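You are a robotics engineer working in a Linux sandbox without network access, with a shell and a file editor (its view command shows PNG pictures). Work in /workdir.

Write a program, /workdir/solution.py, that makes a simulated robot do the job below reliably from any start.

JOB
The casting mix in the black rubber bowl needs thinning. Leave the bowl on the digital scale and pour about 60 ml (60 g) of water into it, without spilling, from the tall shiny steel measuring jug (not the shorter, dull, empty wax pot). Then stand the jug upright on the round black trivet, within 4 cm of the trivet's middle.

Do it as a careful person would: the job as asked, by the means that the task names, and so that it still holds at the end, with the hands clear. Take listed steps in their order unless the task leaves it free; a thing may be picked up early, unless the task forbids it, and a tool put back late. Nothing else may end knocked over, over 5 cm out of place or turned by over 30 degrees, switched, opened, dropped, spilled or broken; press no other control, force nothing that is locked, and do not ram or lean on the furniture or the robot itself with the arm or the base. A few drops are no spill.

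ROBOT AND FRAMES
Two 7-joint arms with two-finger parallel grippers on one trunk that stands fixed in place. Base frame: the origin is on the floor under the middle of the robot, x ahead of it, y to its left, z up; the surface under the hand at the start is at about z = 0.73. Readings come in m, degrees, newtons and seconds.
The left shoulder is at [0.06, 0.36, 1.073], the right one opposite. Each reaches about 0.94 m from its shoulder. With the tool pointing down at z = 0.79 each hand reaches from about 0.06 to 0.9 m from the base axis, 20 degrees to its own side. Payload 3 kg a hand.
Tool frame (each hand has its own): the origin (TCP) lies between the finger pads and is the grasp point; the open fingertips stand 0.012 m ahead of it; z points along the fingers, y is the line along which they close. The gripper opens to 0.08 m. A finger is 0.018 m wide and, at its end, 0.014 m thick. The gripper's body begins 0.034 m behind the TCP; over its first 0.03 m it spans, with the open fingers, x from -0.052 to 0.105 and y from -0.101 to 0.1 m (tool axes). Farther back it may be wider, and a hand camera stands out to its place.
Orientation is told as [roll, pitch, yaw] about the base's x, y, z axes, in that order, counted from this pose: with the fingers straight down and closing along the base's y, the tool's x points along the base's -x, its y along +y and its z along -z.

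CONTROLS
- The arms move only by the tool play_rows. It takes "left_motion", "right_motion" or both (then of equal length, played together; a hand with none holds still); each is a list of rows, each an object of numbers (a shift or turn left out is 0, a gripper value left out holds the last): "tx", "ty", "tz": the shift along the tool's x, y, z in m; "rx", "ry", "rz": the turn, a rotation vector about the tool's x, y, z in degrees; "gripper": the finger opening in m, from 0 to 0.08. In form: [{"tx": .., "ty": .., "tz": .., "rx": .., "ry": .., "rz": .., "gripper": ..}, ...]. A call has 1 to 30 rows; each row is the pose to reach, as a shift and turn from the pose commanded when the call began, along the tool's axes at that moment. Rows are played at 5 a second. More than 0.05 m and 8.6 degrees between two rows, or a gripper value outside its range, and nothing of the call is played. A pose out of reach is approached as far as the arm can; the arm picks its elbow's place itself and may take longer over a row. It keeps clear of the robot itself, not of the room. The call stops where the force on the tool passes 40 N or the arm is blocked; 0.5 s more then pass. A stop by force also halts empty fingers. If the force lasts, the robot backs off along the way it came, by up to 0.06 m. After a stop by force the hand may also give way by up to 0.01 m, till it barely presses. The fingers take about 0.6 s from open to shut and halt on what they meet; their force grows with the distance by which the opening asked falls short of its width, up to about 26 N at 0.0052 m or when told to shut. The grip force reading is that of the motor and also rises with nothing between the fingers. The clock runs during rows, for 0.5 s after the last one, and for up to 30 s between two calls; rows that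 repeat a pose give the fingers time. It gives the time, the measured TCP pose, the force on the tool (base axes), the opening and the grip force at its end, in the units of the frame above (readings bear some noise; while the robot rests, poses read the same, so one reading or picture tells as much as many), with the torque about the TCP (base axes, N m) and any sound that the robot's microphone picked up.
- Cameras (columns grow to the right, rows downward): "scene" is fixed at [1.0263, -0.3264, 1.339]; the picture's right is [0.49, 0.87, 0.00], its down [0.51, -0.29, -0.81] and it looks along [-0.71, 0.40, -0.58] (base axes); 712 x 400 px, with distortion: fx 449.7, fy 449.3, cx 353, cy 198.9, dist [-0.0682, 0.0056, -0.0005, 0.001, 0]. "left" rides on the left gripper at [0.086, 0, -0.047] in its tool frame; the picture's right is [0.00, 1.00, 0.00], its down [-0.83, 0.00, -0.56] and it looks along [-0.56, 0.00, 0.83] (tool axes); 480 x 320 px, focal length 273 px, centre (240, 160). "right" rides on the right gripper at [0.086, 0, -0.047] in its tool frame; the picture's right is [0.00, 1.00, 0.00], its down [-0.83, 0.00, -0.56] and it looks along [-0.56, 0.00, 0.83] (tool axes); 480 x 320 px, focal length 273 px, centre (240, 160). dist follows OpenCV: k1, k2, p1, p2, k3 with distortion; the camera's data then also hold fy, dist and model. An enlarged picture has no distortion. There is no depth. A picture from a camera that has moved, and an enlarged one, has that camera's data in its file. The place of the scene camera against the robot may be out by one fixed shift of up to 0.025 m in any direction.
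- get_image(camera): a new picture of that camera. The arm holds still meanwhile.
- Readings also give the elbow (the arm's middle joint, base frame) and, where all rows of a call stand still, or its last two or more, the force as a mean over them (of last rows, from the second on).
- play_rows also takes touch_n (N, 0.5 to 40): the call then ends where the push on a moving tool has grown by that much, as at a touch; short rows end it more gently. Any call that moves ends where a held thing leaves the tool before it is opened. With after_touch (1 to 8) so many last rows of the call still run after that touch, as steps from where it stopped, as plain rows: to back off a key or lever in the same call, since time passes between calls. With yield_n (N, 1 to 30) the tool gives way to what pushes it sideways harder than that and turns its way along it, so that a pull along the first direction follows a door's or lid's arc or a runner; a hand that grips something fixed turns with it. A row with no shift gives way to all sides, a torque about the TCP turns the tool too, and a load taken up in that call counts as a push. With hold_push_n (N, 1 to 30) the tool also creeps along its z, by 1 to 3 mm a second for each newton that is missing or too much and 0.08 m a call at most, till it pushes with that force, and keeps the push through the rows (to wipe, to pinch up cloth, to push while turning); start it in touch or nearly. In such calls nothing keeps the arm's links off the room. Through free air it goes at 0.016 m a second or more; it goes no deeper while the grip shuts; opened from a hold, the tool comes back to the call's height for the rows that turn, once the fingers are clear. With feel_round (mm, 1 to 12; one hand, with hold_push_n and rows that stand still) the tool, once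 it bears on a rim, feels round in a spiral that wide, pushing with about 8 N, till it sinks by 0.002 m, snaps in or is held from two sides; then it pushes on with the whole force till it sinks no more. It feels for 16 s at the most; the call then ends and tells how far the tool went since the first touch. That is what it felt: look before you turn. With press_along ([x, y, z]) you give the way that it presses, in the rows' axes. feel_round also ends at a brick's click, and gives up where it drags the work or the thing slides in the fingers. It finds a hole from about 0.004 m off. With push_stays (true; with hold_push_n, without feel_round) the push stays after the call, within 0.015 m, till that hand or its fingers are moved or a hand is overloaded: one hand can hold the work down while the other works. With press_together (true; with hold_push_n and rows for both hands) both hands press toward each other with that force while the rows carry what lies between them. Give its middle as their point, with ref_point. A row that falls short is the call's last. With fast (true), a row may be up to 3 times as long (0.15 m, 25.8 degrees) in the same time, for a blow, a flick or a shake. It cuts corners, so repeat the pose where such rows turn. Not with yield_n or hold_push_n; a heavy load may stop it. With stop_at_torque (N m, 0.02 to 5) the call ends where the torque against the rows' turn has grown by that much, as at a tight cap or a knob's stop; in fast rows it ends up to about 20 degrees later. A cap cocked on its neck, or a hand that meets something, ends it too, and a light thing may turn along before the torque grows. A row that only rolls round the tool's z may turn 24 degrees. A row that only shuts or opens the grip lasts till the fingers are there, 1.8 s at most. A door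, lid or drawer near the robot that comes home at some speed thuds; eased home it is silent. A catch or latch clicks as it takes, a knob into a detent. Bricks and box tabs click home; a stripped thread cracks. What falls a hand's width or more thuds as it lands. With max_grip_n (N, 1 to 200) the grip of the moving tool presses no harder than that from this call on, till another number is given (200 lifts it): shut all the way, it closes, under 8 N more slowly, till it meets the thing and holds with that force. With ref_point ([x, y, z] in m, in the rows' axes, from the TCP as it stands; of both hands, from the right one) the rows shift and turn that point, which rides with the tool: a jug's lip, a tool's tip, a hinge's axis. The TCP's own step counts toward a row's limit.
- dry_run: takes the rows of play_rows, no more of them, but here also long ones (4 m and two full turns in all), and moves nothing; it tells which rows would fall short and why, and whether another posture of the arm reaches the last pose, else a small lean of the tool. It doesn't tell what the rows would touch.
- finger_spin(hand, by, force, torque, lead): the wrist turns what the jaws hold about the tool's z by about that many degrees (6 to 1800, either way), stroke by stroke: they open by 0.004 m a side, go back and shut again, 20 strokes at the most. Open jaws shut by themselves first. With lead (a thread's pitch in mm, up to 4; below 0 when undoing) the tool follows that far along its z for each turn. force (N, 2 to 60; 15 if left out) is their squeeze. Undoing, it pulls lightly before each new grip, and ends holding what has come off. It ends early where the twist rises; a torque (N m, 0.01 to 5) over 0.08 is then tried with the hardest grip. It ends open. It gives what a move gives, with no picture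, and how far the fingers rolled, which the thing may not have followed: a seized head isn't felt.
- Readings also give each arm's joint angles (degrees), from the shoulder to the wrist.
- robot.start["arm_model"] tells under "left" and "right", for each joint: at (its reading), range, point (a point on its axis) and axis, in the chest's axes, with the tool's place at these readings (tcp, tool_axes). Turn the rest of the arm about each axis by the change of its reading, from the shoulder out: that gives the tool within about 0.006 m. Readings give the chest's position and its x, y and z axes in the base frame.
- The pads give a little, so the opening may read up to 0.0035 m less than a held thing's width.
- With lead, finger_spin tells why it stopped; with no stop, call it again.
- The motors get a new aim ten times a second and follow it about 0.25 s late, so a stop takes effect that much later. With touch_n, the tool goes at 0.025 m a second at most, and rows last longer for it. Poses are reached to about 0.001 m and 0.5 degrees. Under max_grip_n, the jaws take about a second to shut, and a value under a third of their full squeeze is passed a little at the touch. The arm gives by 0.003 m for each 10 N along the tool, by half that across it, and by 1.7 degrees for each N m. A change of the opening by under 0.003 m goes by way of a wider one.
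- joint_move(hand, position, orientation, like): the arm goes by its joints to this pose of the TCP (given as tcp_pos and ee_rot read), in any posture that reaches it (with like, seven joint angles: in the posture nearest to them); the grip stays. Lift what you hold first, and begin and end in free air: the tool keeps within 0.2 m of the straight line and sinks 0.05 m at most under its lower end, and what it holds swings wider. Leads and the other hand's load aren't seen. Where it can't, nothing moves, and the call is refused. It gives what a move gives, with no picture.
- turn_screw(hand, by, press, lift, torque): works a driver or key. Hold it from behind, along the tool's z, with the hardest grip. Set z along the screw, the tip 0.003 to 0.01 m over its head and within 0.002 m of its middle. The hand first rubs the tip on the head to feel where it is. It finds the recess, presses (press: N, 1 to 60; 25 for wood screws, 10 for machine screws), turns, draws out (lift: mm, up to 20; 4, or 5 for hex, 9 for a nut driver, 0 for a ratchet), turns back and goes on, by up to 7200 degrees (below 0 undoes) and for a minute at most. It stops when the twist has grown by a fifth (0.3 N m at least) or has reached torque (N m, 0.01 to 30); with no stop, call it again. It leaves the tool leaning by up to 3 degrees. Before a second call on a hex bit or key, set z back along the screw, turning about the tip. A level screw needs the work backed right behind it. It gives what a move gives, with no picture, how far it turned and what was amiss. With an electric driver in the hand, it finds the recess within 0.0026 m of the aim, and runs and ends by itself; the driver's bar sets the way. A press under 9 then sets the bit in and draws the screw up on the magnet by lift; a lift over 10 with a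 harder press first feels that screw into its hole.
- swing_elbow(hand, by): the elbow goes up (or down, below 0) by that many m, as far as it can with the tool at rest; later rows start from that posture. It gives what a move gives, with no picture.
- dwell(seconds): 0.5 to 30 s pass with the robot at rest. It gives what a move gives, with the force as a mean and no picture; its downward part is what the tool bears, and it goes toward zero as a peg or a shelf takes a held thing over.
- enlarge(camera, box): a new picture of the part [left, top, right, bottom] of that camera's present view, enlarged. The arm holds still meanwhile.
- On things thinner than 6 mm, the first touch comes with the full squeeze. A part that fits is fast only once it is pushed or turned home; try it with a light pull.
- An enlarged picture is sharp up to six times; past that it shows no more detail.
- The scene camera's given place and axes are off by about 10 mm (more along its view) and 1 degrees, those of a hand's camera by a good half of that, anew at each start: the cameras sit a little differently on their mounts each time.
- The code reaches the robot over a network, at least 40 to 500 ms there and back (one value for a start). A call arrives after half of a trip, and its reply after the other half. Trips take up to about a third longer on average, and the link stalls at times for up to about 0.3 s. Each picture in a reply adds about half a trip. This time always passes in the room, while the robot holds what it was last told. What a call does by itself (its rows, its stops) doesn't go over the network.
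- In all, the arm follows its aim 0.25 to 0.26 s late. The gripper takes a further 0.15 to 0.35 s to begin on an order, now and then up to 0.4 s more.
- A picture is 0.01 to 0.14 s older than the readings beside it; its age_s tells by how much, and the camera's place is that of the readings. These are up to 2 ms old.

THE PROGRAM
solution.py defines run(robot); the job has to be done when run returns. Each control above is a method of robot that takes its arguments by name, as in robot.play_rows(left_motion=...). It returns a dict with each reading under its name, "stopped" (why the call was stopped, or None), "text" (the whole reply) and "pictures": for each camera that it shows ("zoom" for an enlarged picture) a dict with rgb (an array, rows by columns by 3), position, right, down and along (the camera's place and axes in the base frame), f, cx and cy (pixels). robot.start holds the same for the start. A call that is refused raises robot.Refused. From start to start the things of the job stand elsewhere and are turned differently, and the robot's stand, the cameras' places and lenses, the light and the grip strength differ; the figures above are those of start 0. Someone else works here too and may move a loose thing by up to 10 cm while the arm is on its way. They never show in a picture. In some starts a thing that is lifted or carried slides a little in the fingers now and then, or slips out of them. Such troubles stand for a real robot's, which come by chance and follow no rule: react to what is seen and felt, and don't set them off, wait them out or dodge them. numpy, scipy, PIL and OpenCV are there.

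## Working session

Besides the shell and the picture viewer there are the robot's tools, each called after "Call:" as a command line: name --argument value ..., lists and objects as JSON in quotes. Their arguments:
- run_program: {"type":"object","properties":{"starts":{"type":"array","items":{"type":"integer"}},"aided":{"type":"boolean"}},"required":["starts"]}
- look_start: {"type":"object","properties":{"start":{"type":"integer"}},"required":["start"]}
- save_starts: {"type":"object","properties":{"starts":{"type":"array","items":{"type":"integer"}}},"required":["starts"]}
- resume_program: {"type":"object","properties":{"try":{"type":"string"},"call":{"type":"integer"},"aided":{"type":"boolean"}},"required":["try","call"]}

Start 0 reads:
time: 0.0
left_tcp_pos: [0.5963, 0.2627, 1.12]
left_ee_rot: [0.0, 0.0, 0.0]
left_contact_force: [0.4, 0.3, -0.4]
left_wrist_torque: [-0.02, -0.01, 0.0]
left_gripper_width: 0.0802
left_grasp_force: 0.0
left_joint angles: [7.7, -2.3, 2.6, 114.0, 0.1, 68.3, 10.2]
left_elbow: [0.1279, 0.3458, 1.3922]
right_tcp_pos: [0.5603, -0.3079, 1.1472]
right_ee_rot: [0.0, 0.0, 0.0]
right_contact_force: [0.2, 0.1, -0.6]
right_wrist_torque: [0.0, 0.0, 0.03]
right_gripper_width: 0.0802
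right_grasp_force: 0.0
right_joint angles: [1.7, -10.3, 4.0, 118.9, 0.8, 71.4, 5.4]
right_elbow: [0.0825, -0.3567, 1.3984]
chest position: [0.0, 0.0001, 1.073]
chest axes: [[1.0, 0.0, 0.0], [0.0, 1.0, 0.0], [0.0, 0.0, 1.0]]
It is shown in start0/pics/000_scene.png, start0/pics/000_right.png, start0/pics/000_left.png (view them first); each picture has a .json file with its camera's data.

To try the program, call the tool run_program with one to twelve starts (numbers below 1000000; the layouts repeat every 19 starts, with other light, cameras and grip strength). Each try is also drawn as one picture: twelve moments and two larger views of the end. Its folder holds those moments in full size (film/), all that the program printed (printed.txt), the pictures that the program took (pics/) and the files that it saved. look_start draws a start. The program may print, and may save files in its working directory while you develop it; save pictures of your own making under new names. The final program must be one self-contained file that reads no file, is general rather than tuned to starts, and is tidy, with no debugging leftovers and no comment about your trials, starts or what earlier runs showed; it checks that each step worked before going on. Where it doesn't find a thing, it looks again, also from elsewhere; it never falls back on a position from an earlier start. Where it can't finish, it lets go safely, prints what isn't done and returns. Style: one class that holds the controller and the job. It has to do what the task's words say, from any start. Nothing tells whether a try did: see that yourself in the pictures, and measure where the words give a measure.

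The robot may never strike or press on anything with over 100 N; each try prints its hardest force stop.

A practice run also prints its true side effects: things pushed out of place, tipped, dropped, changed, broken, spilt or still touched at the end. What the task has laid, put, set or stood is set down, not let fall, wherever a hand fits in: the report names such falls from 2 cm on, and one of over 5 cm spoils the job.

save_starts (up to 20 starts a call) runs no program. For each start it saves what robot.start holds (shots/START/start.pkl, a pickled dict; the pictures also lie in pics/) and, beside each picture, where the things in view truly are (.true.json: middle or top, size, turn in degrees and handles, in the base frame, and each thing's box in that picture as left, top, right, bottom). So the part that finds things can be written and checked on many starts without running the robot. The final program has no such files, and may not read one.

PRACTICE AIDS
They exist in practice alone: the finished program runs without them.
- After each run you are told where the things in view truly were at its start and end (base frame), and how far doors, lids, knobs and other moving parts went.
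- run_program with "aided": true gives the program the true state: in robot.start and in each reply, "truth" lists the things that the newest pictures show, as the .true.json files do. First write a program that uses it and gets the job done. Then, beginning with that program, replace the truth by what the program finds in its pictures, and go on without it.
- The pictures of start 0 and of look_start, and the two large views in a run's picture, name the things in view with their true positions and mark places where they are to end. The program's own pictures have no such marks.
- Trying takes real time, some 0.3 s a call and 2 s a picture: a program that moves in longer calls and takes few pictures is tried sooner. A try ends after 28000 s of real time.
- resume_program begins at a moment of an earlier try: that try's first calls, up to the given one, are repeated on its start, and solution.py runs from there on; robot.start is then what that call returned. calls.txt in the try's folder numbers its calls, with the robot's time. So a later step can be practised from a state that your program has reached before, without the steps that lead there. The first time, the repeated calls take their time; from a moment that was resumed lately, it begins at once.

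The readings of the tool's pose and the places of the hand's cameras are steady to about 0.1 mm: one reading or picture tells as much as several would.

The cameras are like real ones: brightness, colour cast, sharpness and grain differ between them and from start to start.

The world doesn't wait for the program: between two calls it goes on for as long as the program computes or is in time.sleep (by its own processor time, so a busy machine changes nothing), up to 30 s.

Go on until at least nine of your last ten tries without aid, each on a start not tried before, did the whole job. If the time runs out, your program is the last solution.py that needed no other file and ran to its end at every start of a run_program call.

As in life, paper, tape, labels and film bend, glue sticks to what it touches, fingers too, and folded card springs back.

```bash
cd /workdir; ls -laR . | head -50; cat start0/pics/*.json; nproc; free -g; python3 -c "import cv2, scipy, numpy; print(cv2.__version__, scipy.__version__, numpy.__version__)"; pip list 2>/dev/null
```

```text
.:
total 16
drwxr-xr-x  4 agent agent 4096 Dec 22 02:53 .
drwxr-xr-x 22 root  root  4096 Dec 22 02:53 ..
drwxr-xr-x  2 agent agent 4096 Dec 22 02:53 pics
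drwxr-xr-x  3 agent agent 4096 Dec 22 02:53 start0

./pics:
total 8
drwxr-xr-x 2 agent agent 4096 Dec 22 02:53 .
drwxr-xr-x 4 agent agent 4096 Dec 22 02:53 ..

./start0:
total 12
drwxr-xr-x 3 agent agent 4096 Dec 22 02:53 .
drwxr-xr-x 4 agent agent 4096 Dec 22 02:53 ..
drwxr-xr-x 2 agent agent 4096 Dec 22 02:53 pics

./start0/pics:
total 792
drwxr-xr-x 2 agent agent   4096 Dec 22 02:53 .
drwxr-xr-x 3 agent agent   4096 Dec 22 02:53 ..
-rw-r--r-- 1 agent agent    194 Jan  1  1970 000_left.json
-rw-r--r-- 1 agent agent 203645 Jan  1  1970 000_left.png
-rw-r--r-- 1 agent agent    190 Jan  1  1970 000_right.json
-rw-r--r-- 1 agent agent 173084 Jan  1  1970 000_right.png
-rw-r--r-- 1 agent agent    275 Jan  1  1970 000_scene.json
-rw-r--r-- 1 agent agent 409038 Jan  1  1970 000_scene.png
{"position": [0.5106, 0.2621, 1.1679], "right": [-0.0005, 1.0, -0.0003], "down": [0.8258, 0.0006, 0.564], "along": [0.564, 0.0001, -0.8258], "f": 273.2, "cx": 240.0, "cy": 160.0, "age_s": 0.105}{"position": [0.474, -0.3074, 1.1945], "right": [-0.0002, 1.0, 0.0], "down": [0.8258, 0.0001, 0.564], "along": [0.564, 0.0002, -0.8258], "f": 273.2, "cx": 240.0, "cy": 160.0, "age_s": 0.082}{"position": [1.0263, -0.3264, 1.339], "right": [0.4898, 0.8719, 0.0], "down": [0.5098, -0.2864, -0.8112], "along": [-0.7073, 0.3973, -0.5848], "f": 449.7, "cx": 353.0, "cy": 198.9, "fy": 449.3, "dist": [-0.0682, 0.0056, -0.0005, 0.001, 0], "model": "radial", "age_s": 0.093}2
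               total        used        free      shared  buff/cache   available
Mem:               3           0           3           0           0           3
Swap:              0           0           0
4.12.0 1.16.1 2.3.5
```

View /workdir/start0/pics/000_scene.png

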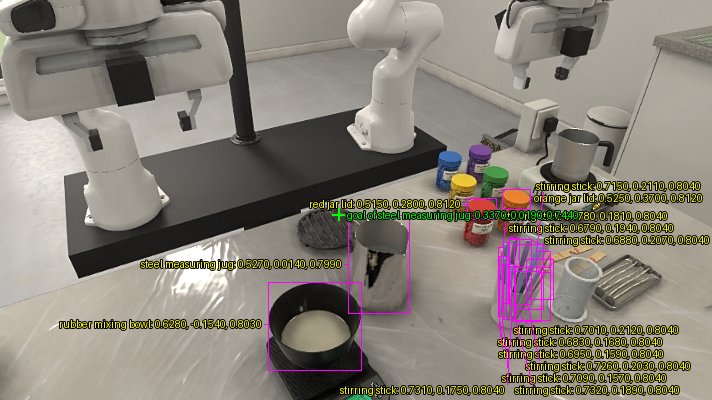

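View /workdir/start0/pics/000_right.png

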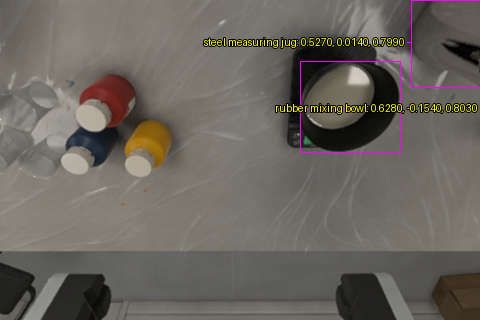

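View /workdir/start0/pics/000_left.png

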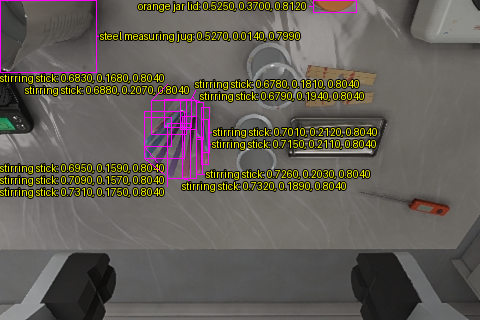

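Call:
save_starts --starts '[0,1,2,3,4,5,6,7,8,9,10,11,12,13,14,15,16,17,18]'

```text
shots/0: start.pkl, pics/000_scene.true.json, pics/000_right.true.json, pics/000_left.true.json
shots/1: start.pkl, pics/000_scene.true.json, pics/000_right.true.json, pics/000_left.true.json
shots/2: start.pkl, pics/000_scene.true.json, pics/000_right.true.json, pics/000_left.true.json
shots/3: start.pkl, pics/000_scene.true.json, pics/000_right.true.json, pics/000_left.true.json
shots/4: start.pkl, pics/000_scene.true.json, pics/000_right.true.json, pics/000_left.true.json
shots/5: start.pkl, pics/000_scene.true.json, pics/000_right.true.json, pics/000_left.true.json
shots/6: start.pkl, pics/000_scene.true.json, pics/000_right.true.json, pics/000_left.true.json
shots/7: start.pkl, pics/000_scene.true.json, pics/000_right.true.json, pics/000_left.true.json
shots/8: start.pkl, pics/000_scene.true.json, pics/000_right.true.json, pics/000_left.true.json
shots/9: start.pkl, pics/000_scene.true.json, pics/000_right.true.json, pics/000_left.true.json
shots/10: start.pkl, pics/000_scene.true.json, pics/000_right.true.json, pics/000_left.true.json
shots/11: start.pkl, pics/000_scene.true.json, pics/000_right.true.json, pics/000_left.true.json
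shots/12: start.pkl, pics/000_scene.true.json, pics/000_right.true.json, pics/000_left.true.json
shots/13: start.pkl, pics/000_scene.true.json, pics/000_right.true.json, pics/000_left.true.json
shots/14: start.pkl, pics/000_scene.true.json, pics/000_right.true.json, pics/000_left.true.json
shots/15: start.pkl, pics/000_scene.true.json, pics/000_right.true.json, pics/000_left.true.json
shots/16: start.pkl, pics/000_scene.true.json, pics/000_right.true.json, pics/000_left.true.json
shots/17: start.pkl, pics/000_scene.true.json, pics/000_right.true.json, pics/000_left.true.json
shots/18: start.pkl, pics/000_scene.true.json, pics/000_right.true.json, pics/000_left.true.json
```

```bash
cd /workdir; ls -R shots/0; python3 -c "
import json,pickle
print(json.dumps(json.load(open('shots/0/pics/000_scene.true.json')),indent=0)[:3500])
s=pickle.load(open('shots/0/start.pkl','rb'))
for k,v in s.items():
    if k=='pictures':
        for c,p in v.items(): print(c,{a:(b if a!='rgb' else b.shape) for a,b in p.items()})
    else: print(k,':',v)
"
```

```text
shots/0:
pics
start.pkl

shots/0/pics:
000_left.json
000_left.png
000_left.true.json
000_right.json
000_right.png
000_right.true.json
000_scene.json
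000_scene.png
000_scene.true.json
{
"time_s": 0.0,
"things": [
{
"name": "steel measuring jug",
"centre": [
0.527,
0.014,
0.799
],
"size": [
0.155,
0.107,
0.138
],
"yaw": -178.0,
"tilt": 0,
"foot_top_z": [
0.73,
0.868
],
"handles": [
[
0.452,
0.011,
0.81
]
],
"box": [
348,
215,
409,
313
]
},
{
"name": "rubber mixing bowl",
"centre": [
0.628,
-0.154,
0.803
],
"size": [
0.132,
0.132,
0.088
],
"yaw": 92.0,
"tilt": 0,
"foot_top_z": [
0.759,
0.846
],
"box": [
268,
282,
361,
370
]
},
{
"name": "trivet",
"top": [
0.337,
0.019,
0.744
],
"size": [
0.098,
0.098
],
"yaw": 174.0
},
{
"name": "red jar lid",
"centre": [
0.515,
0.28,
0.812
],
"size": [
0.055,
0.055,
0.014
],
"yaw": 70.0,
"tilt": 0,
"foot_top_z": [
0.805,
0.819
],
"box": [
467,
198,
496,
219
]
},
{
"name": "stirring stick",
"centre": [
0.679,
0.194,
0.804
],
"size": [
0.01,
0.003,
0.141
],
"yaw": -110.0,
"tilt": 10,
"foot_top_z": [
0.734,
0.874
],
"box": [
509,
238,
519,
266
]
},
{
"name": "stirring stick",
"centre": [
0.688,
0.207,
0.804
],
"size": [
0.01,
0.003,
0.141
],
"yaw": -142.0,
"tilt": 10,
"foot_top_z": [
0.734,
0.874
],
"box": [
509,
239,
531,
304
]
},
{
"name": "orange jar lid",
"centre": [
0.525,
0.37,
0.812
],
"size": [
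0.055,
0.055,
0.014
],
"yaw": 82.0,
"tilt": 0,
"foot_top_z": [
0.805,
0.819
],
"box": [
502,
189,
530,
209
]
},
{
"name": "stirring stick",
"centre": [
0.678,
0.181,
0.804
],
"size": [
0.01,
0.003,
0.141
],
"yaw": -81.0,
"tilt": 10,
"foot_top_z": [
0.734,
0.874
],
"box": [
503,
242,
508,
303
]
},
{
"name": "stirring stick",
"centre": [
0.701,
0.212,
0.804
],
"size": [
0.01,
0.003,
0.141
],
"yaw": -172.0,
"tilt": 10,
"foot_top_z": [
0.734,
0.874
],
"box": [
514,
244,
543,
309
]
},
{
"name": "stirring stick",
"centre": [
0.683,
0.168,
0.804
],
"size": [
0.01,
0.003,
0.141
],
"yaw": -52.0,
"tilt": 10,
"foot_top_z": [
0.734,
0.874
],
"box": [
498,
247,
503,
310
]
},
{
"name": "stirring stick",
"centre": [
0.715,
0.211,
0.804
],
"size": [
0.01,
0.003,
0.141
],
"yaw": 159.0,
"tilt": 10,
"foot_top_z": [
0.734,
0.874
],
"box": [
536,
251,
550,
272
]
},
{
"name": "stirring stick",
"centre": [
0.695,
0.159,
0.804
],
"size": [
0.01,
0.003,
0.141
],
"yaw": -22.0,
"tilt": 10,
"foot_top_z": [
0.734,
0.874
],
"box": [
499,
256,
506,
316
]
},
{
"name": "stirring stick",
"centre": [
0.726,
0.203,
0.804
],
"size": [
0.01,
0.003,
0.141
],
"yaw": 130.0,
"tilt": 10,
"foot_top_z": [
0.734,
0.874
],
"box": [
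526,
259,
553,
299
]
},
{
"name": "stirring stick",
"centre": [
0.709,
0.157,
0.804
],
"size": [
0.01,
0.003,
0.141
],
"yaw": 7.0,
"tilt": 10,
"foot_top_z": [
0.734,
0.873
],
"box": [
502,
264,
514,
319
]
},
{
"name": "stirring stick",
"centre": [
0.732,
0.189,
0.804
],
"size": [
0.01,
0.003,
0.141
],
"yaw": 99.0,
"tilt": 10,
"foot_top_z": [
0.734,
0.874
],
"box": [
515,
267,
550,
320
]
},
{
"name": "stirring stick",
"centre": [
0.731,
0.175,
0.804
],
"size": [
0.01,
0.003,
0.141
],
"yaw": 69.0,
"tilt": 10,
"foot_top_z": [
0.734,
0.873
],
"box": [
511,
271,
541,
321
]
}
]
}
stopped : None
text : time: 0.0
left_tcp_pos: [0.5963, 0.2627, 1.12]
left_ee_rot: [0.0, 0.0, 0.0]
left_contact_force: [0.4, 0.3, -0.4]
left_wrist_torque: [-0.02, -0.01, 0.0]
left_gripper_width: 0.0802
left_grasp_force: 0.0
left_joint angles: [7.7, -2.3, 2.6, 114.0, 0.1, 68.3, 10.2]
left_elbow: [0.1279, 0.3458, 1.3922]
right_tcp_pos: [0.5603, -0.3079, 1.1472]
right_ee_rot: [0.0, 0.0, 0.0]
right_contact_force: [0.2, 0.1, -0.6]
right_wrist_torque: [0.0, 0.0, 0.03]
right_gripper_width: 0.0802
right_grasp_force: 0.0
right_joint angles: [1.7, -10.3, 4.0, 118.9, 0.8, 71.4, 5.4]
right_elbow: [0.0825, -0.3567, 1.3984]
chest position: [0.0, 0.0001, 1.073]
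chest axes: [[1.0, 0.0, 0.0], [0.0, 1.0, 0.0], [0.0, 0.0, 1.0]]
time : 0.0
left_tcp_pos : [0.5963, 0.2627, 1.12]
left_ee_rot : [0.0, 0.0, 0.0]
left_contact_force : [0.4, 0.3, -0.4]
left_wrist_torque : [-0.02, -0.01, 0.0]
left_gripper_width : 0.0802
left_grasp_force : 0.0
left_joint angles : [7.7, -2.3, 2.6, 114.0, 0.1, 68.3, 10.2]
left_elbow : [0.1279, 0.3458, 1.3922]
right_tcp_pos : [0.5603, -0.3079, 1.1472]
right_ee_rot : [0.0, 0.0, 0.0]
right_contact_force : [0.2, 0.1, -0.6]
right_wrist_torque : [0.0, 0.0, 0.03]
right_gripper_width : 0.0802
right_grasp_force : 0.0
right_joint angles : [1.7, -10.3, 4.0, 118.9, 0.8, 71.4, 5.4]
right_elbow : [0.0825, -0.3567, 1.3984]
chest position : [0.0, 0.0001, 1.073]
chest axes : [[1.0, 0.0, 0.0], [0.0, 1.0, 0.0], [0.0, 0.0, 1.0]]
scene {'position': array([ 1.0263, -0.3264,  1.339 ]), 'right': array([0.4898, 0.8719, 0.    ]), 'down': array([ 0.5098, -0.2864, -0.8112]), 'along': array([-0.7073,  0.3973, -0.5848]), 'f': 449.7, 'cx': 353.0, 'cy': 198.9, 'fy': 449.3, 'dist': array([-0.0682,  0.0056, -0.0005,  0.001 ,  0.    ]), 'model': 'radial', 'age_s': 0.093, 'rgb': (400, 712, 3)}
right {'position': array([ 0.474 , -0.3074,  1.1945]), 'right': array([-2.e-04,  1.e+00,  0.e+00]), 'down': array([8.258e-01, 1.000e-04, 5.640e-01]), 'along': array([ 5.640e-01,  2.000e-04, -8.258e-01]), 'f': 273.2, 'cx': 240.0, 'cy': 160.0, 'age_s': 0.082, 'rgb': (320, 480, 3)}
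left {'position': array([0.5106, 0.2621, 1.1679]), 'right': array([-5.e-04,  1.e+00, -3.e-04]), 'down': array([8.258e-01, 6.000e-04, 5.640e-01]), 'along': array([ 5.640e-01,  1.000e-04, -8.258e-01]), 'f': 273.2, 'cx': 240.0, 'cy': 160.0, 'age_s': 0.105, 'rgb': (320, 480, 3)}
arm_model : {'left': {'at': [7.69, -2.31, 2.56, 113.97, 0.11, 68.33, 10.2], 'range': [[-164.0, 164.0], [-99.0, 99.0], [-164.0, 164.0], [6.0, 174.0], [-164.0, 164.0], [-33.0, 179.0], [-209.0, 119.0]], 'point': [[0.06, 0.36, 0.0], [0.06, 0.36, 0.0], [0.0474, 0.3617, 0.3157], [0.1285, 0.347, 0.3191], [0.5097, 0.2782, 0.254], [0.5097, 0.2782, 0.254], [0.5963, 0.2626, 0.147]], 'axis': [[0.0, 0.0, -1.0], [0.1338, 0.991, 0.0], [0.04, -0.0054, -0.9992], [0.1779, 0.984, 0.0018], [-0.9146, 0.1647, 0.3692], [0.1772, 0.9842, 0.0], [-0.0001, 0.0, 1.0]], 'slides': [False, False, False, False, False, False, False], 'tcp': [0.5963, 0.2626, 0.047], 'tool_axes': [[-1.0, 0.0001, -0.0001], [0.0001, 1.0, 0.0], [0.0001, 0.0, -1.0]]}, 'right': {'at': [1.67, -10.32, 3.99, 118.93, 0.76, 71.36, 5.35], 'range': [[-164.0, 164.0], [-99.0, 99.0], [-164.0, 164.0], [6.0, 174.0], [-164.0, 164.0], [-33.0, 179.0], [-209.0, 119.0]], 'point': [[0.06, -0.36, 0.0], [0.06, -0.36, 0.0], [0.0034, -0.3617, 0.3109], [0.0842, -0.3536, 0.3256], [0.4726, -0.3161, 0.2811], [0.4726, -0.3161, 0.2811], [0.5603, -0.3079, 0.1741]], 'axis': [[0.0, 0.0, 1.0], [-0.0291, 0.9996, 0.0], [-0.179, -0.0052, 0.9838], [-0.0975, 0.9952, -0.0125], [0.9434, 0.0884, -0.3195], [-0.0933, 0.9956, 0.0001], [0.0001, 0.0001, -1.0]], 'slides': [False, False, False, False, False, False, False], 'tcp': [0.5603, -0.3078, 0.0741], 'tool_axes': [[-1.0, 0.0, -0.0001], [0.0, 1.0, 0.0001], [0.0001, 0.0001, -1.0]]}}
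```

```bash
cd /workdir; mkdir -p v; python3 -c "
import cv2,numpy as np
for g in range(4):
    ims=[]
    for i in range(g*6,g*6+6):
        if i<19:
            im=cv2.imread(f'shots/{i}/pics/000_scene.png'); cv2.putText(im,str(i),(10,30),0,1,(0,0,255),2)
        else: im=np.zeros((400,712,3),np.uint8)
        ims.append(im)
    cv2.imwrite(f'v/m{g}.png',np.vstack([np.hstack(ims[k:k+2]) for k in (0,2,4)]))
"
```

```text
(no output)
```

View /workdir/v/m0.png

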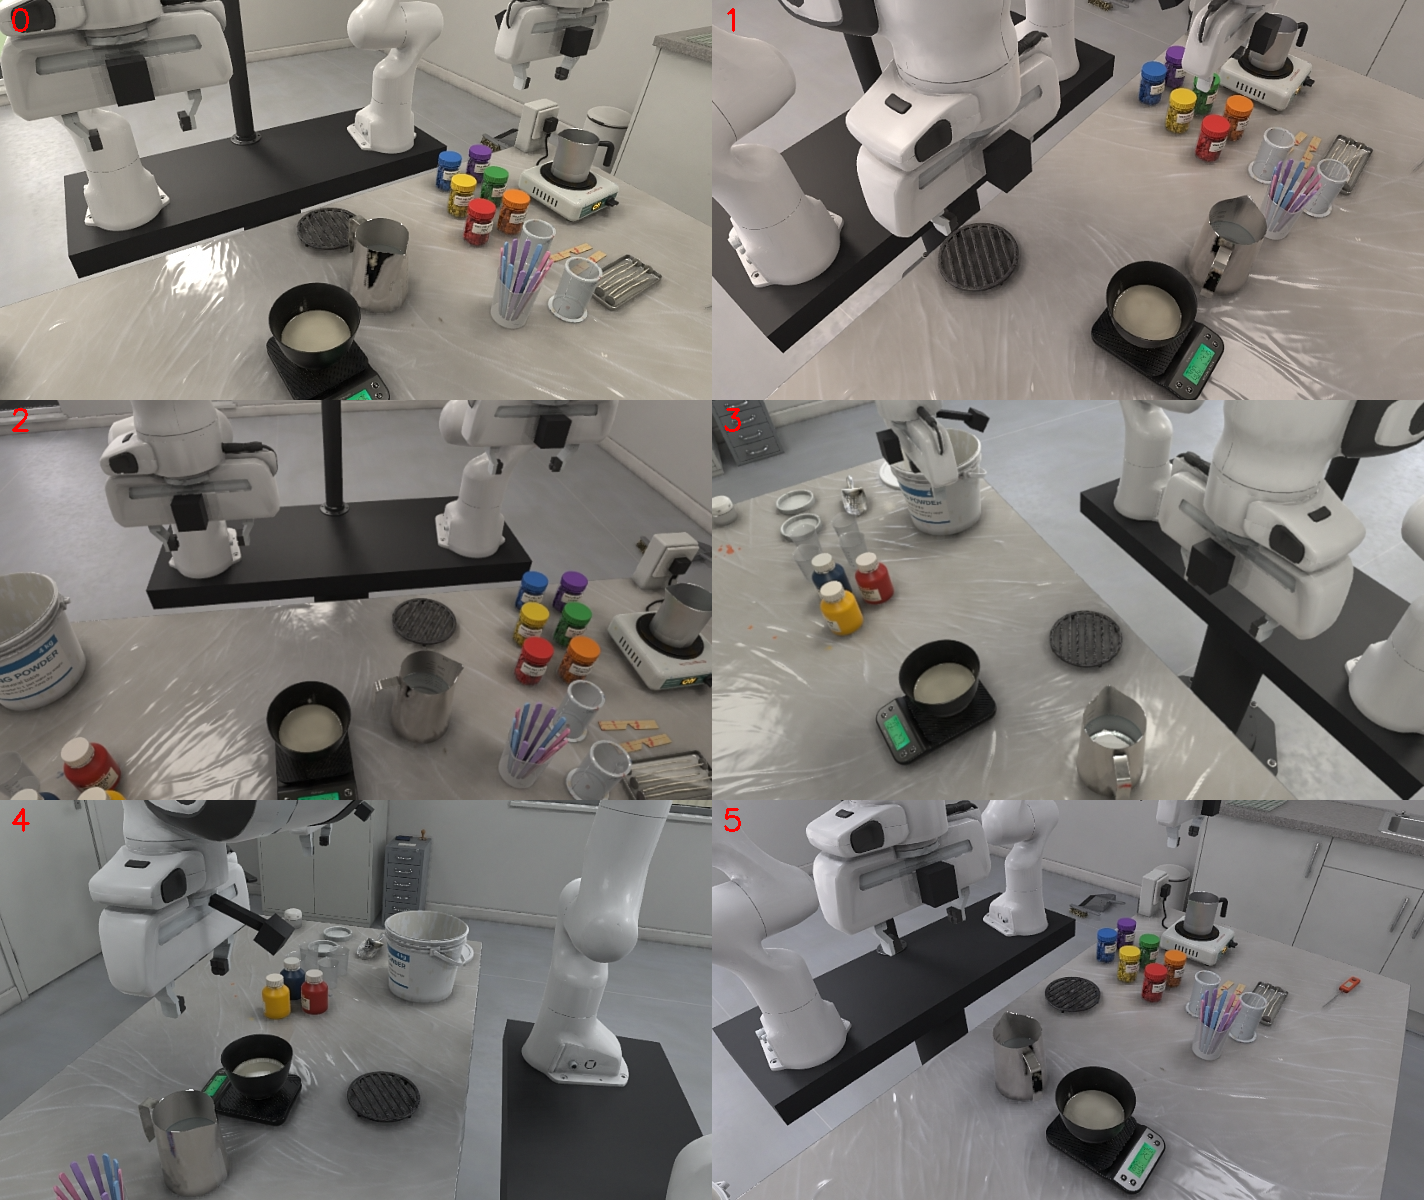

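View /workdir/v/m1.png

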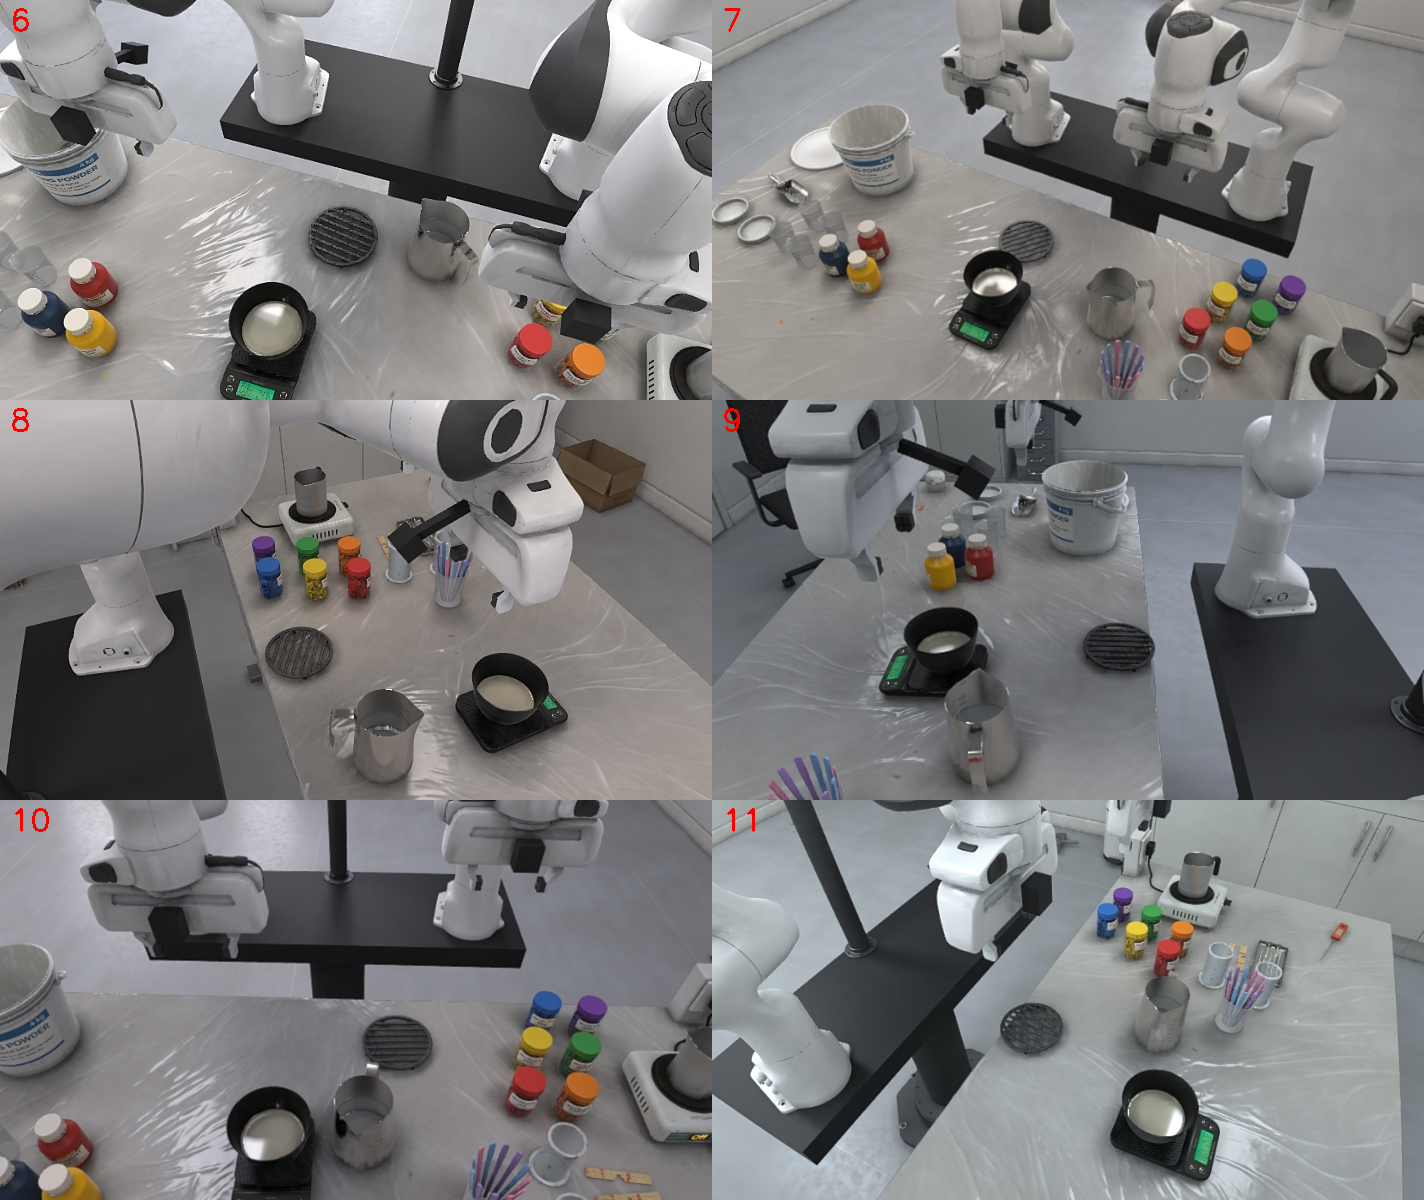

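View /workdir/v/m2.png

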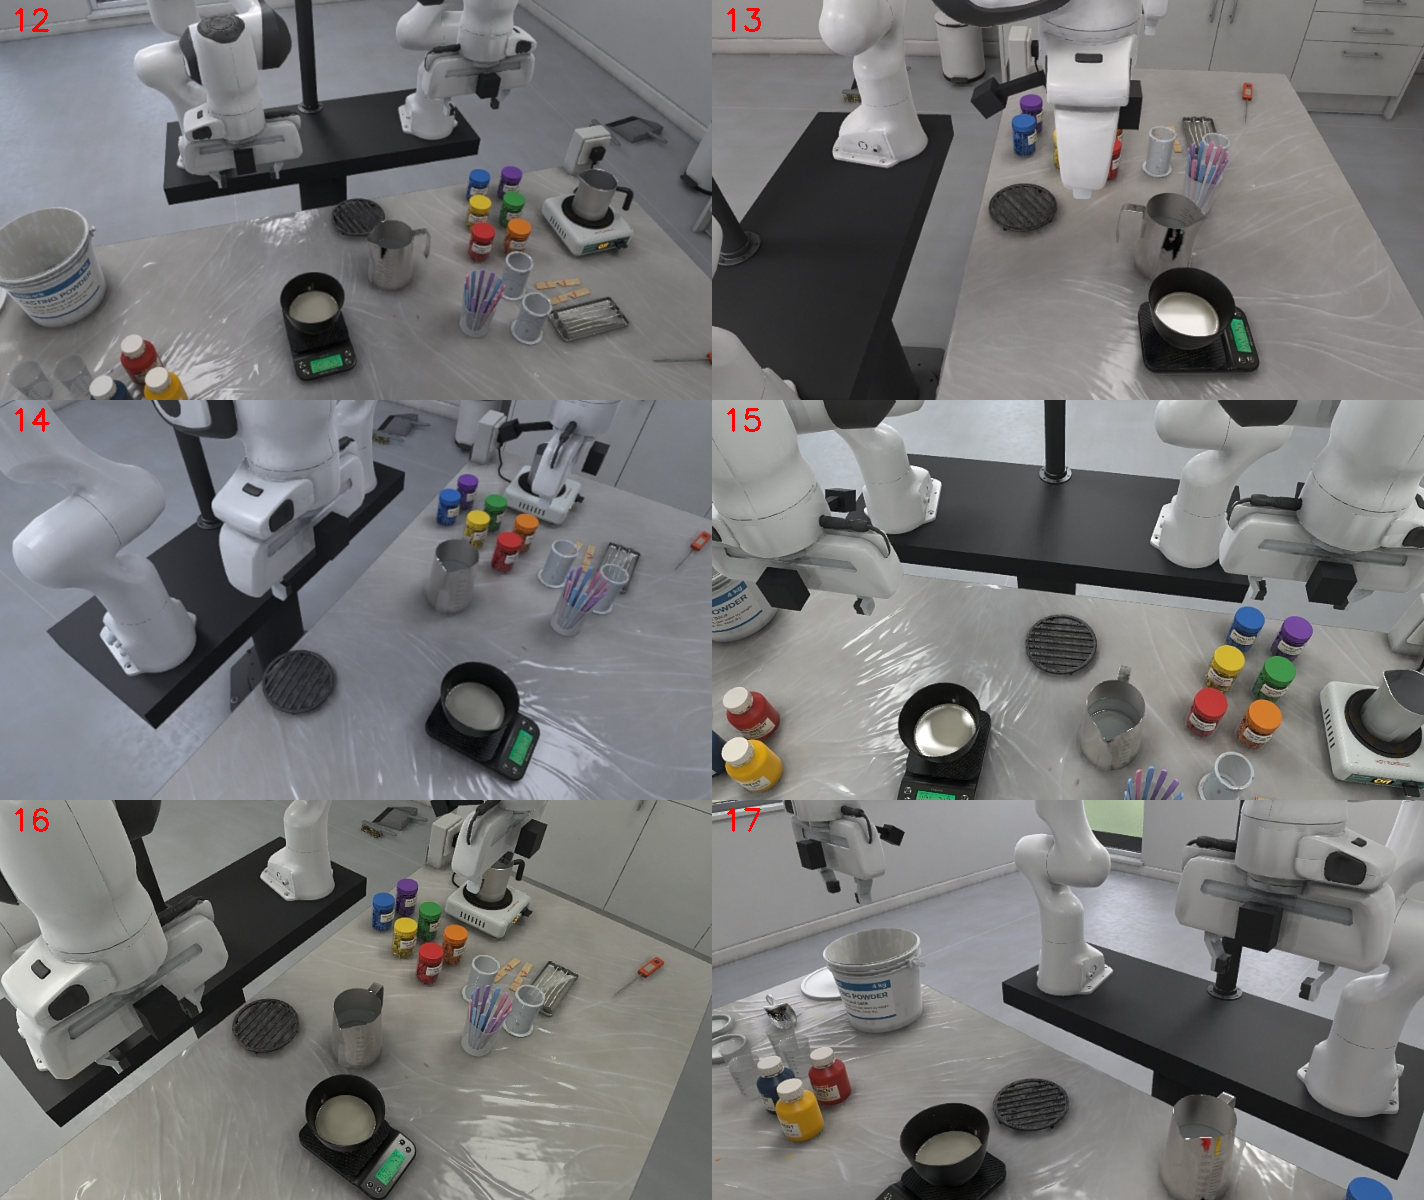

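```bash
cd /workdir; python3 -c "
import json,pickle,numpy as np
for i in range(19):
    T={}
    for c in ('scene','left','right'):
        for t in json.load(open(f'shots/{i}/pics/000_{c}.true.json'))['things']: T.setdefault(t['name'],t)
    s=pickle.load(open(f'shots/{i}/start.pkl','rb'))
    j=T.get('steel measuring jug');b=T.get('rubber mixing bowl');t=T.get('trivet')
    print(i,'J',j['centre'],j['size'],j['yaw'],j['foot_top_z'],j.get('handles'),'B',b['centre'],b['size'],b['yaw'],b['foot_top_z'],'T',t and (t['top'],t['size']))
    print('    ',s['left_tcp_pos'],s['right_tcp_pos'],s['pictures']['scene']['position'],s['pictures']['scene']['along'],s['chest position'], [n for n in T if n not in ('steel measuring jug','rubber mixing bowl','trivet','stirring stick') and 'lid' not in n])
"
```

```text
0 J [0.527, 0.014, 0.799] [0.155, 0.107, 0.138] -178.0 [0.73, 0.868] [[0.452, 0.011, 0.81]] B [0.628, -0.154, 0.803] [0.132, 0.132, 0.088] 92.0 [0.759, 0.846] T ([0.337, 0.019, 0.744], [0.098, 0.098])
     [0.5963, 0.2627, 1.12] [0.5603, -0.3079, 1.1472] [ 1.0263 -0.3264  1.339 ] [-0.7073  0.3973 -0.5848] [0.0, 0.0001, 1.073] []
1 J [0.668, 0.07, 0.799] [0.155, 0.107, 0.138] -81.0 [0.73, 0.868] [[0.68, -0.004, 0.81]] B [0.628, -0.104, 0.803] [0.132, 0.132, 0.088] 92.0 [0.759, 0.846] T ([0.32, -0.163, 0.744], [0.098, 0.098])
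     [0.5621, 0.1173, 1.0978] [0.4939, -0.2663, 1.1371] [ 0.7568 -0.4684  1.4991] [-0.39    0.4995 -0.7735] [0.0001, -0.0001, 1.0729] []
2 J [0.584, 0.079, 0.799] [0.155, 0.107, 0.138] -86.0 [0.73, 0.868] [[0.59, 0.004, 0.81]] B [0.628, -0.104, 0.803] [0.132, 0.132, 0.088] 92.0 [0.759, 0.846] T ([0.342, 0.158, 0.744], [0.098, 0.098])
     [0.4603, 0.2371, 1.1633] [0.5209, -0.2149, 1.1119] [ 1.0213 -0.0649  1.4344] [-0.733   0.0921 -0.6739] [-0.0002, -0.0001, 1.0729] ['ribbed scale mat', 'red pigment cap', 'yellow pigment cap', 'digital scale', 'wax pellet jar', 'unit button']
3 J [0.561, 0.197, 0.799] [0.155, 0.107, 0.138] 63.0 [0.73, 0.868] [[0.595, 0.263, 0.81]] B [0.728, -0.054, 0.803] [0.132, 0.132, 0.088] 92.0 [0.759, 0.846] T ([0.438, -0.058, 0.744], [0.098, 0.098])
     [0.483, 0.2552, 1.1349] [0.6401, -0.1983, 1.099] [0.8412 0.4886 1.5069] [-0.3736 -0.6061 -0.7022] [0.0001, -0.0, 1.073] ['red pigment cap', 'yellow pigment cap', 'ribbed scale mat', 'digital scale', 'wax pellet jar', 'unit button', 'pigment bottle']
4 J [0.675, 0.131, 0.799] [0.155, 0.107, 0.138] -8.0 [0.73, 0.868] [[0.749, 0.121, 0.81]] B [0.628, -0.054, 0.803] [0.132, 0.132, 0.088] 92.0 [0.759, 0.846] T ([0.401, -0.129, 0.744], [0.098, 0.098])
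     [0.5534, 0.1915, 1.1352] [0.596, -0.3121, 1.1726] [0.2764 0.5726 1.3604] [ 0.231  -0.8384 -0.4937] [0.0001, 0.0001, 1.0728] ['red pigment cap', 'yellow pigment cap']
5 J [0.502, -0.141, 0.799] [0.155, 0.107, 0.138] -27.0 [0.73, 0.868] [[0.568, -0.174, 0.81]] B [0.678, -0.154, 0.803] [0.132, 0.132, 0.088] 92.0 [0.759, 0.846] T ([0.402, 0.156, 0.744], [0.098, 0.098])
     [0.5877, 0.252, 1.1547] [0.5035, -0.2848, 1.1526] [ 0.8815 -0.5348  1.3835] [-0.4861  0.6333 -0.6022] [0.0001, 0.0, 1.073] ['wax pellet jar']
6 J [0.375, 0.094, 0.799] [0.155, 0.107, 0.138] 52.0 [0.73, 0.868] [[0.421, 0.153, 0.81]] B [0.628, -0.154, 0.803] [0.132, 0.132, 0.088] 92.0 [0.759, 0.846] T ([0.378, -0.107, 0.744], [0.098, 0.098])
     [0.6262, 0.217, 1.145] [0.5679, -0.3633, 1.1492] [0.8829 0.0486 1.6184] [-0.5539 -0.1767 -0.8136] [-0.0002, -0.0001, 1.073] []
7 J [0.59, 0.163, 0.799] [0.155, 0.107, 0.138] 127.0 [0.73, 0.868] [[0.544, 0.223, 0.81]] B [0.678, -0.104, 0.803] [0.132, 0.132, 0.088] 92.0 [0.759, 0.846] T ([0.482, -0.14, 0.744], [0.098, 0.098])
     [0.5, 0.1876, 1.1281] [0.4855, -0.2133, 1.112] [1.2197 0.3561 1.7285] [-0.6437 -0.3377 -0.6867] [-0.0001, -0.0, 1.073] ['wax pellet jar']
8 J [0.429, -0.091, 0.799] [0.155, 0.107, 0.138] 154.0 [0.73, 0.868] [[0.362, -0.058, 0.81]] B [0.678, -0.104, 0.803] [0.132, 0.132, 0.088] 92.0 [0.759, 0.846] T ([0.375, 0.192, 0.744], [0.098, 0.098])
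     [0.5833, 0.2016, 1.1489] [0.5144, -0.1697, 1.1837] [ 0.2229 -0.5168  1.5114] [ 0.2705  0.6994 -0.6616] [0.0, 0.0, 1.0731] []
9 J [0.568, 0.141, 0.799] [0.155, 0.107, 0.138] 99.0 [0.73, 0.868] [[0.556, 0.215, 0.81]] B [0.678, -0.054, 0.803] [0.132, 0.132, 0.088] 92.0 [0.759, 0.846] T ([0.357, -0.155, 0.744], [0.098, 0.098])
     [0.6089, 0.2052, 1.1661] [0.5549, -0.3248, 1.0789] [0.3805 0.6112 1.3813] [ 0.0595 -0.8171 -0.5734] [-0.0, 0.0001, 1.0728] ['red pigment cap', 'yellow pigment cap', 'pigment bottle', 'blue pigment cap']
10 J [0.681, 0.095, 0.799] [0.155, 0.107, 0.138] 170.0 [0.73, 0.868] [[0.607, 0.108, 0.81]] B [0.728, -0.054, 0.803] [0.132, 0.132, 0.088] 92.0 [0.759, 0.846] T ([0.473, 0.158, 0.744], [0.098, 0.098])
     [0.5089, 0.29, 1.1413] [0.643, -0.1281, 1.1209] [1.0997 0.0863 1.4831] [-0.7008 -0.0228 -0.713 ] [-0.0001, -0.0001, 1.0729] ['ribbed scale mat', 'wax pellet jar', 'digital scale', 'unit button', 'yellow pigment cap', 'red pigment cap']
11 J [0.662, 0.096, 0.799] [0.155, 0.107, 0.138] 96.0 [0.73, 0.868] [[0.655, 0.17, 0.81]] B [0.728, -0.154, 0.803] [0.132, 0.132, 0.088] 92.0 [0.759, 0.846] T ([0.401, -0.036, 0.744], [0.098, 0.098])
     [0.533, 0.1578, 1.1452] [0.489, -0.1893, 1.1613] [ 0.7395 -0.5605  1.512 ] [-0.3022  0.6136 -0.7295] [0.0002, 0.0001, 1.0728] ['wax pellet jar']
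12 J [0.618, 0.066, 0.799] [0.155, 0.107, 0.138] 93.0 [0.73, 0.868] [[0.614, 0.14, 0.81]] B [0.728, -0.154, 0.803] [0.132, 0.132, 0.088] 92.0 [0.759, 0.846] T ([0.415, 0.022, 0.744], [0.098, 0.098])
     [0.6291, 0.1889, 1.1835] [0.6322, -0.2377, 1.1033] [ 1.3746 -0.2148  1.6711] [-0.7265  0.1829 -0.6623] [0.0001, -0.0, 1.0729] ['ribbed scale mat', 'digital scale', 'unit button', 'red pigment cap', 'yellow pigment cap']
13 J [0.65, 0.026, 0.799] [0.155, 0.107, 0.138] 166.0 [0.73, 0.868] [[0.578, 0.044, 0.81]] B [0.678, -0.154, 0.803] [0.132, 0.132, 0.088] 92.0 [0.759, 0.846] T ([0.386, 0.153, 0.744], [0.098, 0.098])
     [0.6152, 0.2747, 1.1091] [0.501, -0.2035, 1.1526] [ 0.4962 -0.6222  1.4727] [-0.0317  0.7392 -0.6727] [0.0, 0.0001, 1.073] ['wax pellet jar', 'pillar candle mould']
14 J [0.499, 0.128, 0.799] [0.155, 0.107, 0.138] 98.0 [0.73, 0.868] [[0.489, 0.202, 0.81]] B [0.678, -0.154, 0.803] [0.132, 0.132, 0.088] 92.0 [0.759, 0.846] T ([0.358, -0.262, 0.744], [0.098, 0.098])
     [0.6402, 0.1015, 1.0999] [0.4521, -0.2902, 1.1387] [ 0.7194 -0.5596  1.502 ] [-0.3748  0.5471 -0.7484] [-0.0, 0.0002, 1.073] []
15 J [0.557, 0.221, 0.799] [0.155, 0.107, 0.138] 173.0 [0.73, 0.868] [[0.483, 0.231, 0.81]] B [0.628, -0.054, 0.803] [0.132, 0.132, 0.088] 92.0 [0.759, 0.846] T ([0.382, 0.102, 0.744], [0.098, 0.098])
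     [0.5631, 0.3999, 1.1612] [0.6445, -0.1254, 1.1494] [0.9641 0.2002 1.5643] [-0.6456 -0.108  -0.756 ] [-0.0001, -0.0, 1.0732] ['wax pellet jar', 'ribbed scale mat']
16 J [0.514, 0.029, 0.799] [0.155, 0.107, 0.138] 99.0 [0.73, 0.868] [[0.502, 0.103, 0.81]] B [0.628, -0.154, 0.803] [0.132, 0.132, 0.088] 92.0 [0.759, 0.846] T ([0.331, -0.07, 0.744], [0.098, 0.098])
     [0.6528, 0.1433, 1.1644] [0.518, -0.3357, 1.1487] [ 0.8649 -0.4482  1.5326] [-0.4234  0.5001 -0.7554] [-0.0001, 0.0001, 1.0731] ['red pigment cap']
17 J [0.409, 0.231, 0.799] [0.155, 0.107, 0.138] 179.0 [0.73, 0.868] [[0.334, 0.233, 0.81]] B [0.678, -0.054, 0.803] [0.132, 0.132, 0.088] 92.0 [0.759, 0.846] T ([0.466, -0.089, 0.744], [0.098, 0.098])
     [0.4968, 0.2984, 1.1487] [0.6286, -0.2932, 1.1566] [0.9864 0.4521 1.3668] [-0.6571 -0.5727 -0.4901] [-0.0, -0.0, 1.0731] ['red pigment cap', 'yellow pigment cap', 'wax pellet jar', 'blue pigment cap', 'pigment bottle']
18 J [0.406, 0.124, 0.799] [0.155, 0.107, 0.138] -75.0 [0.73, 0.868] [[0.425, 0.052, 0.81]] B [0.628, -0.154, 0.803] [0.132, 0.132, 0.088] 92.0 [0.759, 0.846] T ([0.31, -0.145, 0.744], [0.098, 0.098])
     [0.5144, 0.112, 1.1047] [0.4654, -0.2398, 1.1182] [ 0.8537 -0.1381  1.6133] [-0.4997  0.1474 -0.8536] [0.0001, -0.0, 1.073] []
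```

```bash
cd /workdir; cat > base.py <<'EOF'
import numpy as np, cv2, pickle, json, time
from scipy.spatial.transform import Rotation as Rot
R0=np.diag([-1.,1.,-1.])
def rot_of(e): return Rot.from_euler('xyz',e,degrees=True).as_matrix()@R0
def euler_of(R): return Rot.from_matrix(R@R0.T).as_euler('xyz',degrees=True)
def Rz(a): return Rot.from_euler('z',a,degrees=True).as_matrix()
def Ry(a): return Rot.from_euler('y',a,degrees=True).as_matrix()
def Rx(a): return Rot.from_euler('x',a,degrees=True).as_matrix()
CAM=np.array([0.086,0,-0.047])
CAMR=np.array([[0,1,0],[-0.8258,0,-0.564],[-0.564,0,0.8258]]).T
class B:
    def __init__(s,robot):
        s.r=robot; s.last=robot.start
        s.cmd={h:s.meas(h) for h in ('left','right')}
        s.truth={}
        s.note(robot.start)
    def note(s,rep):
        if 'left_tcp_pos' in rep: s.last=rep
        t=rep.get('truth')
        if t:
            th=t['things'] if isinstance(t,dict) and 'things' in t else t
            try:
                for x in th: s.truth[x['name']]=x
            except Exception as e: print('truth?',str(t)[:500])
        return rep
    def meas(s,h): return np.array(s.last[h+'_tcp_pos'],float),rot_of(s.last[h+'_ee_rot'])
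    def rows(s,h,poses,grip=None):
        p0,Q0=s.cmd[h]; out=[]
        for p,Q in poses:
            t=Q0.T@(p-p0); r=Rot.from_matrix(Q0.T@Q).as_rotvec(degrees=True)
            d=dict(zip(('tx','ty','tz','rx','ry','rz'),map(float,[*t,*r])))
            if grip is not None: d['gripper']=grip
            out.append(d)
        return out
    def play(s,h,poses,grip=None,**k):
        for i in range(0,len(poses),30):
            ch=poses[i:i+30]
            rep=s.note(s.r.play_rows(**{h+'_motion':s.rows(h,ch,grip)},**k))
            if rep['stopped']:
                print('STOP',rep['stopped']); s.cmd[h]=s.meas(h); return rep
            s.cmd[h]=ch[-1]
        return rep
    def line(s,h,p,Q=None,step=0.04,ang=7):
        p0,Q0=s.cmd[h]; p=np.array(p,float); Q=Q0 if Q is None else Q
        rv=Rot.from_matrix(Q0.T@Q).as_rotvec()
        n=int(max(1,np.ceil(np.linalg.norm(p-p0)/step),np.ceil(np.degrees(np.linalg.norm(rv))/ang)))
        return [(p0+(p-p0)*k/n,Q0@Rot.from_rotvec(rv*k/n).as_matrix()) for k in range(1,n+1)]
    def go(s,h,p,Q=None,step=0.04,ang=7,grip=None,**k):
        rep=s.play(h,s.line(h,p,Q,step,ang),grip,**k)
        e=np.linalg.norm(s.meas(h)[0]-np.array(p))
        if e>0.008: print('short by',round(e,3))
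        return rep
    def jm(s,h,p,Q,like=None):
        k={} if like is None else {'like':like}
        rep=s.note(s.r.joint_move(hand=h,position=[float(x) for x in p],orientation=[float(x) for x in euler_of(Q)],**k))
        s.cmd[h]=(np.array(p,float),Q)
        return rep
    def pic(s,c): return s.note(s.r.get_image(camera=c))['pictures'][c]
    def zoom(s,c,box): return s.note(s.r.enlarge(camera=c,box=[int(b) for b in box]))['pictures']['zoom']
def proj(c,P):
    d=np.asarray(P,float)-c['position']; z=d@c['along']; x=d@c['right']/z; y=d@c['down']/z
    if 'dist' in c:
        k=c['dist']; r2=x*x+y*y; g=1+k[0]*r2+k[1]*r2*r2; x,y=x*g,y*g
    return np.stack([c['cx']+c['f']*x,c['cy']+c.get('fy',c['f'])*y],-1)
def look(target,az,el,dist):
    """tool pose whose camera looks at target along azimuth az, el degrees below level"""
    Q=Rz(az)@Ry(-(55.67-el))@R0
    along=Q@CAMR[:,2]
    return np.array(target)-dist*along-Q@CAM,Q
EOF
cat > exp1.py <<'EOF'
def run(robot):
    b=B(robot)
    print(str(robot.start.get('truth'))[:300])
    J=np.array(b.truth['steel measuring jug']['centre']); Bw=np.array(b.truth['rubber mixing bowl']['centre'])
    sc=robot.start['pictures']['scene']
    u=proj(sc,J); z=b.zoom('scene',[u[0]-80,u[1]-60,u[0]+80,u[1]+60]); print({k:(v if k!='rgb' else v.shape) for k,v in z.items()})
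    for az,el,d in ((0,90,0.35),(-45,60,0.33),(-90,40,0.33),(-90,20,0.35)):
        p,Q=look(J,az,el,d)
        rep=b.go('left',p,Q); print(rep['text']); print(list(rep['pictures']))
        c=b.pic('left'); b.zoom('left',[120,70,360,250])
    b.go('left',[0.45,0.35,1.15],R0)
    for az,el,d in ((0,90,0.35),(45,70,0.33)):
        p,Q=look(Bw+[0.07,0,-0.04],az,el,d)
        rep=b.go('right',p,Q)
        c=b.pic('right'); b.zoom('right',[160,110,320,230])
    print(b.note(robot.dwell(seconds=3))['text'])
    print(b.truth.keys())
    for k in ('digital scale','unit button','ribbed scale mat'): print(b.truth.get(k))
EOF
cat base.py exp1.py > solution.py
```

```text
(no output)
```

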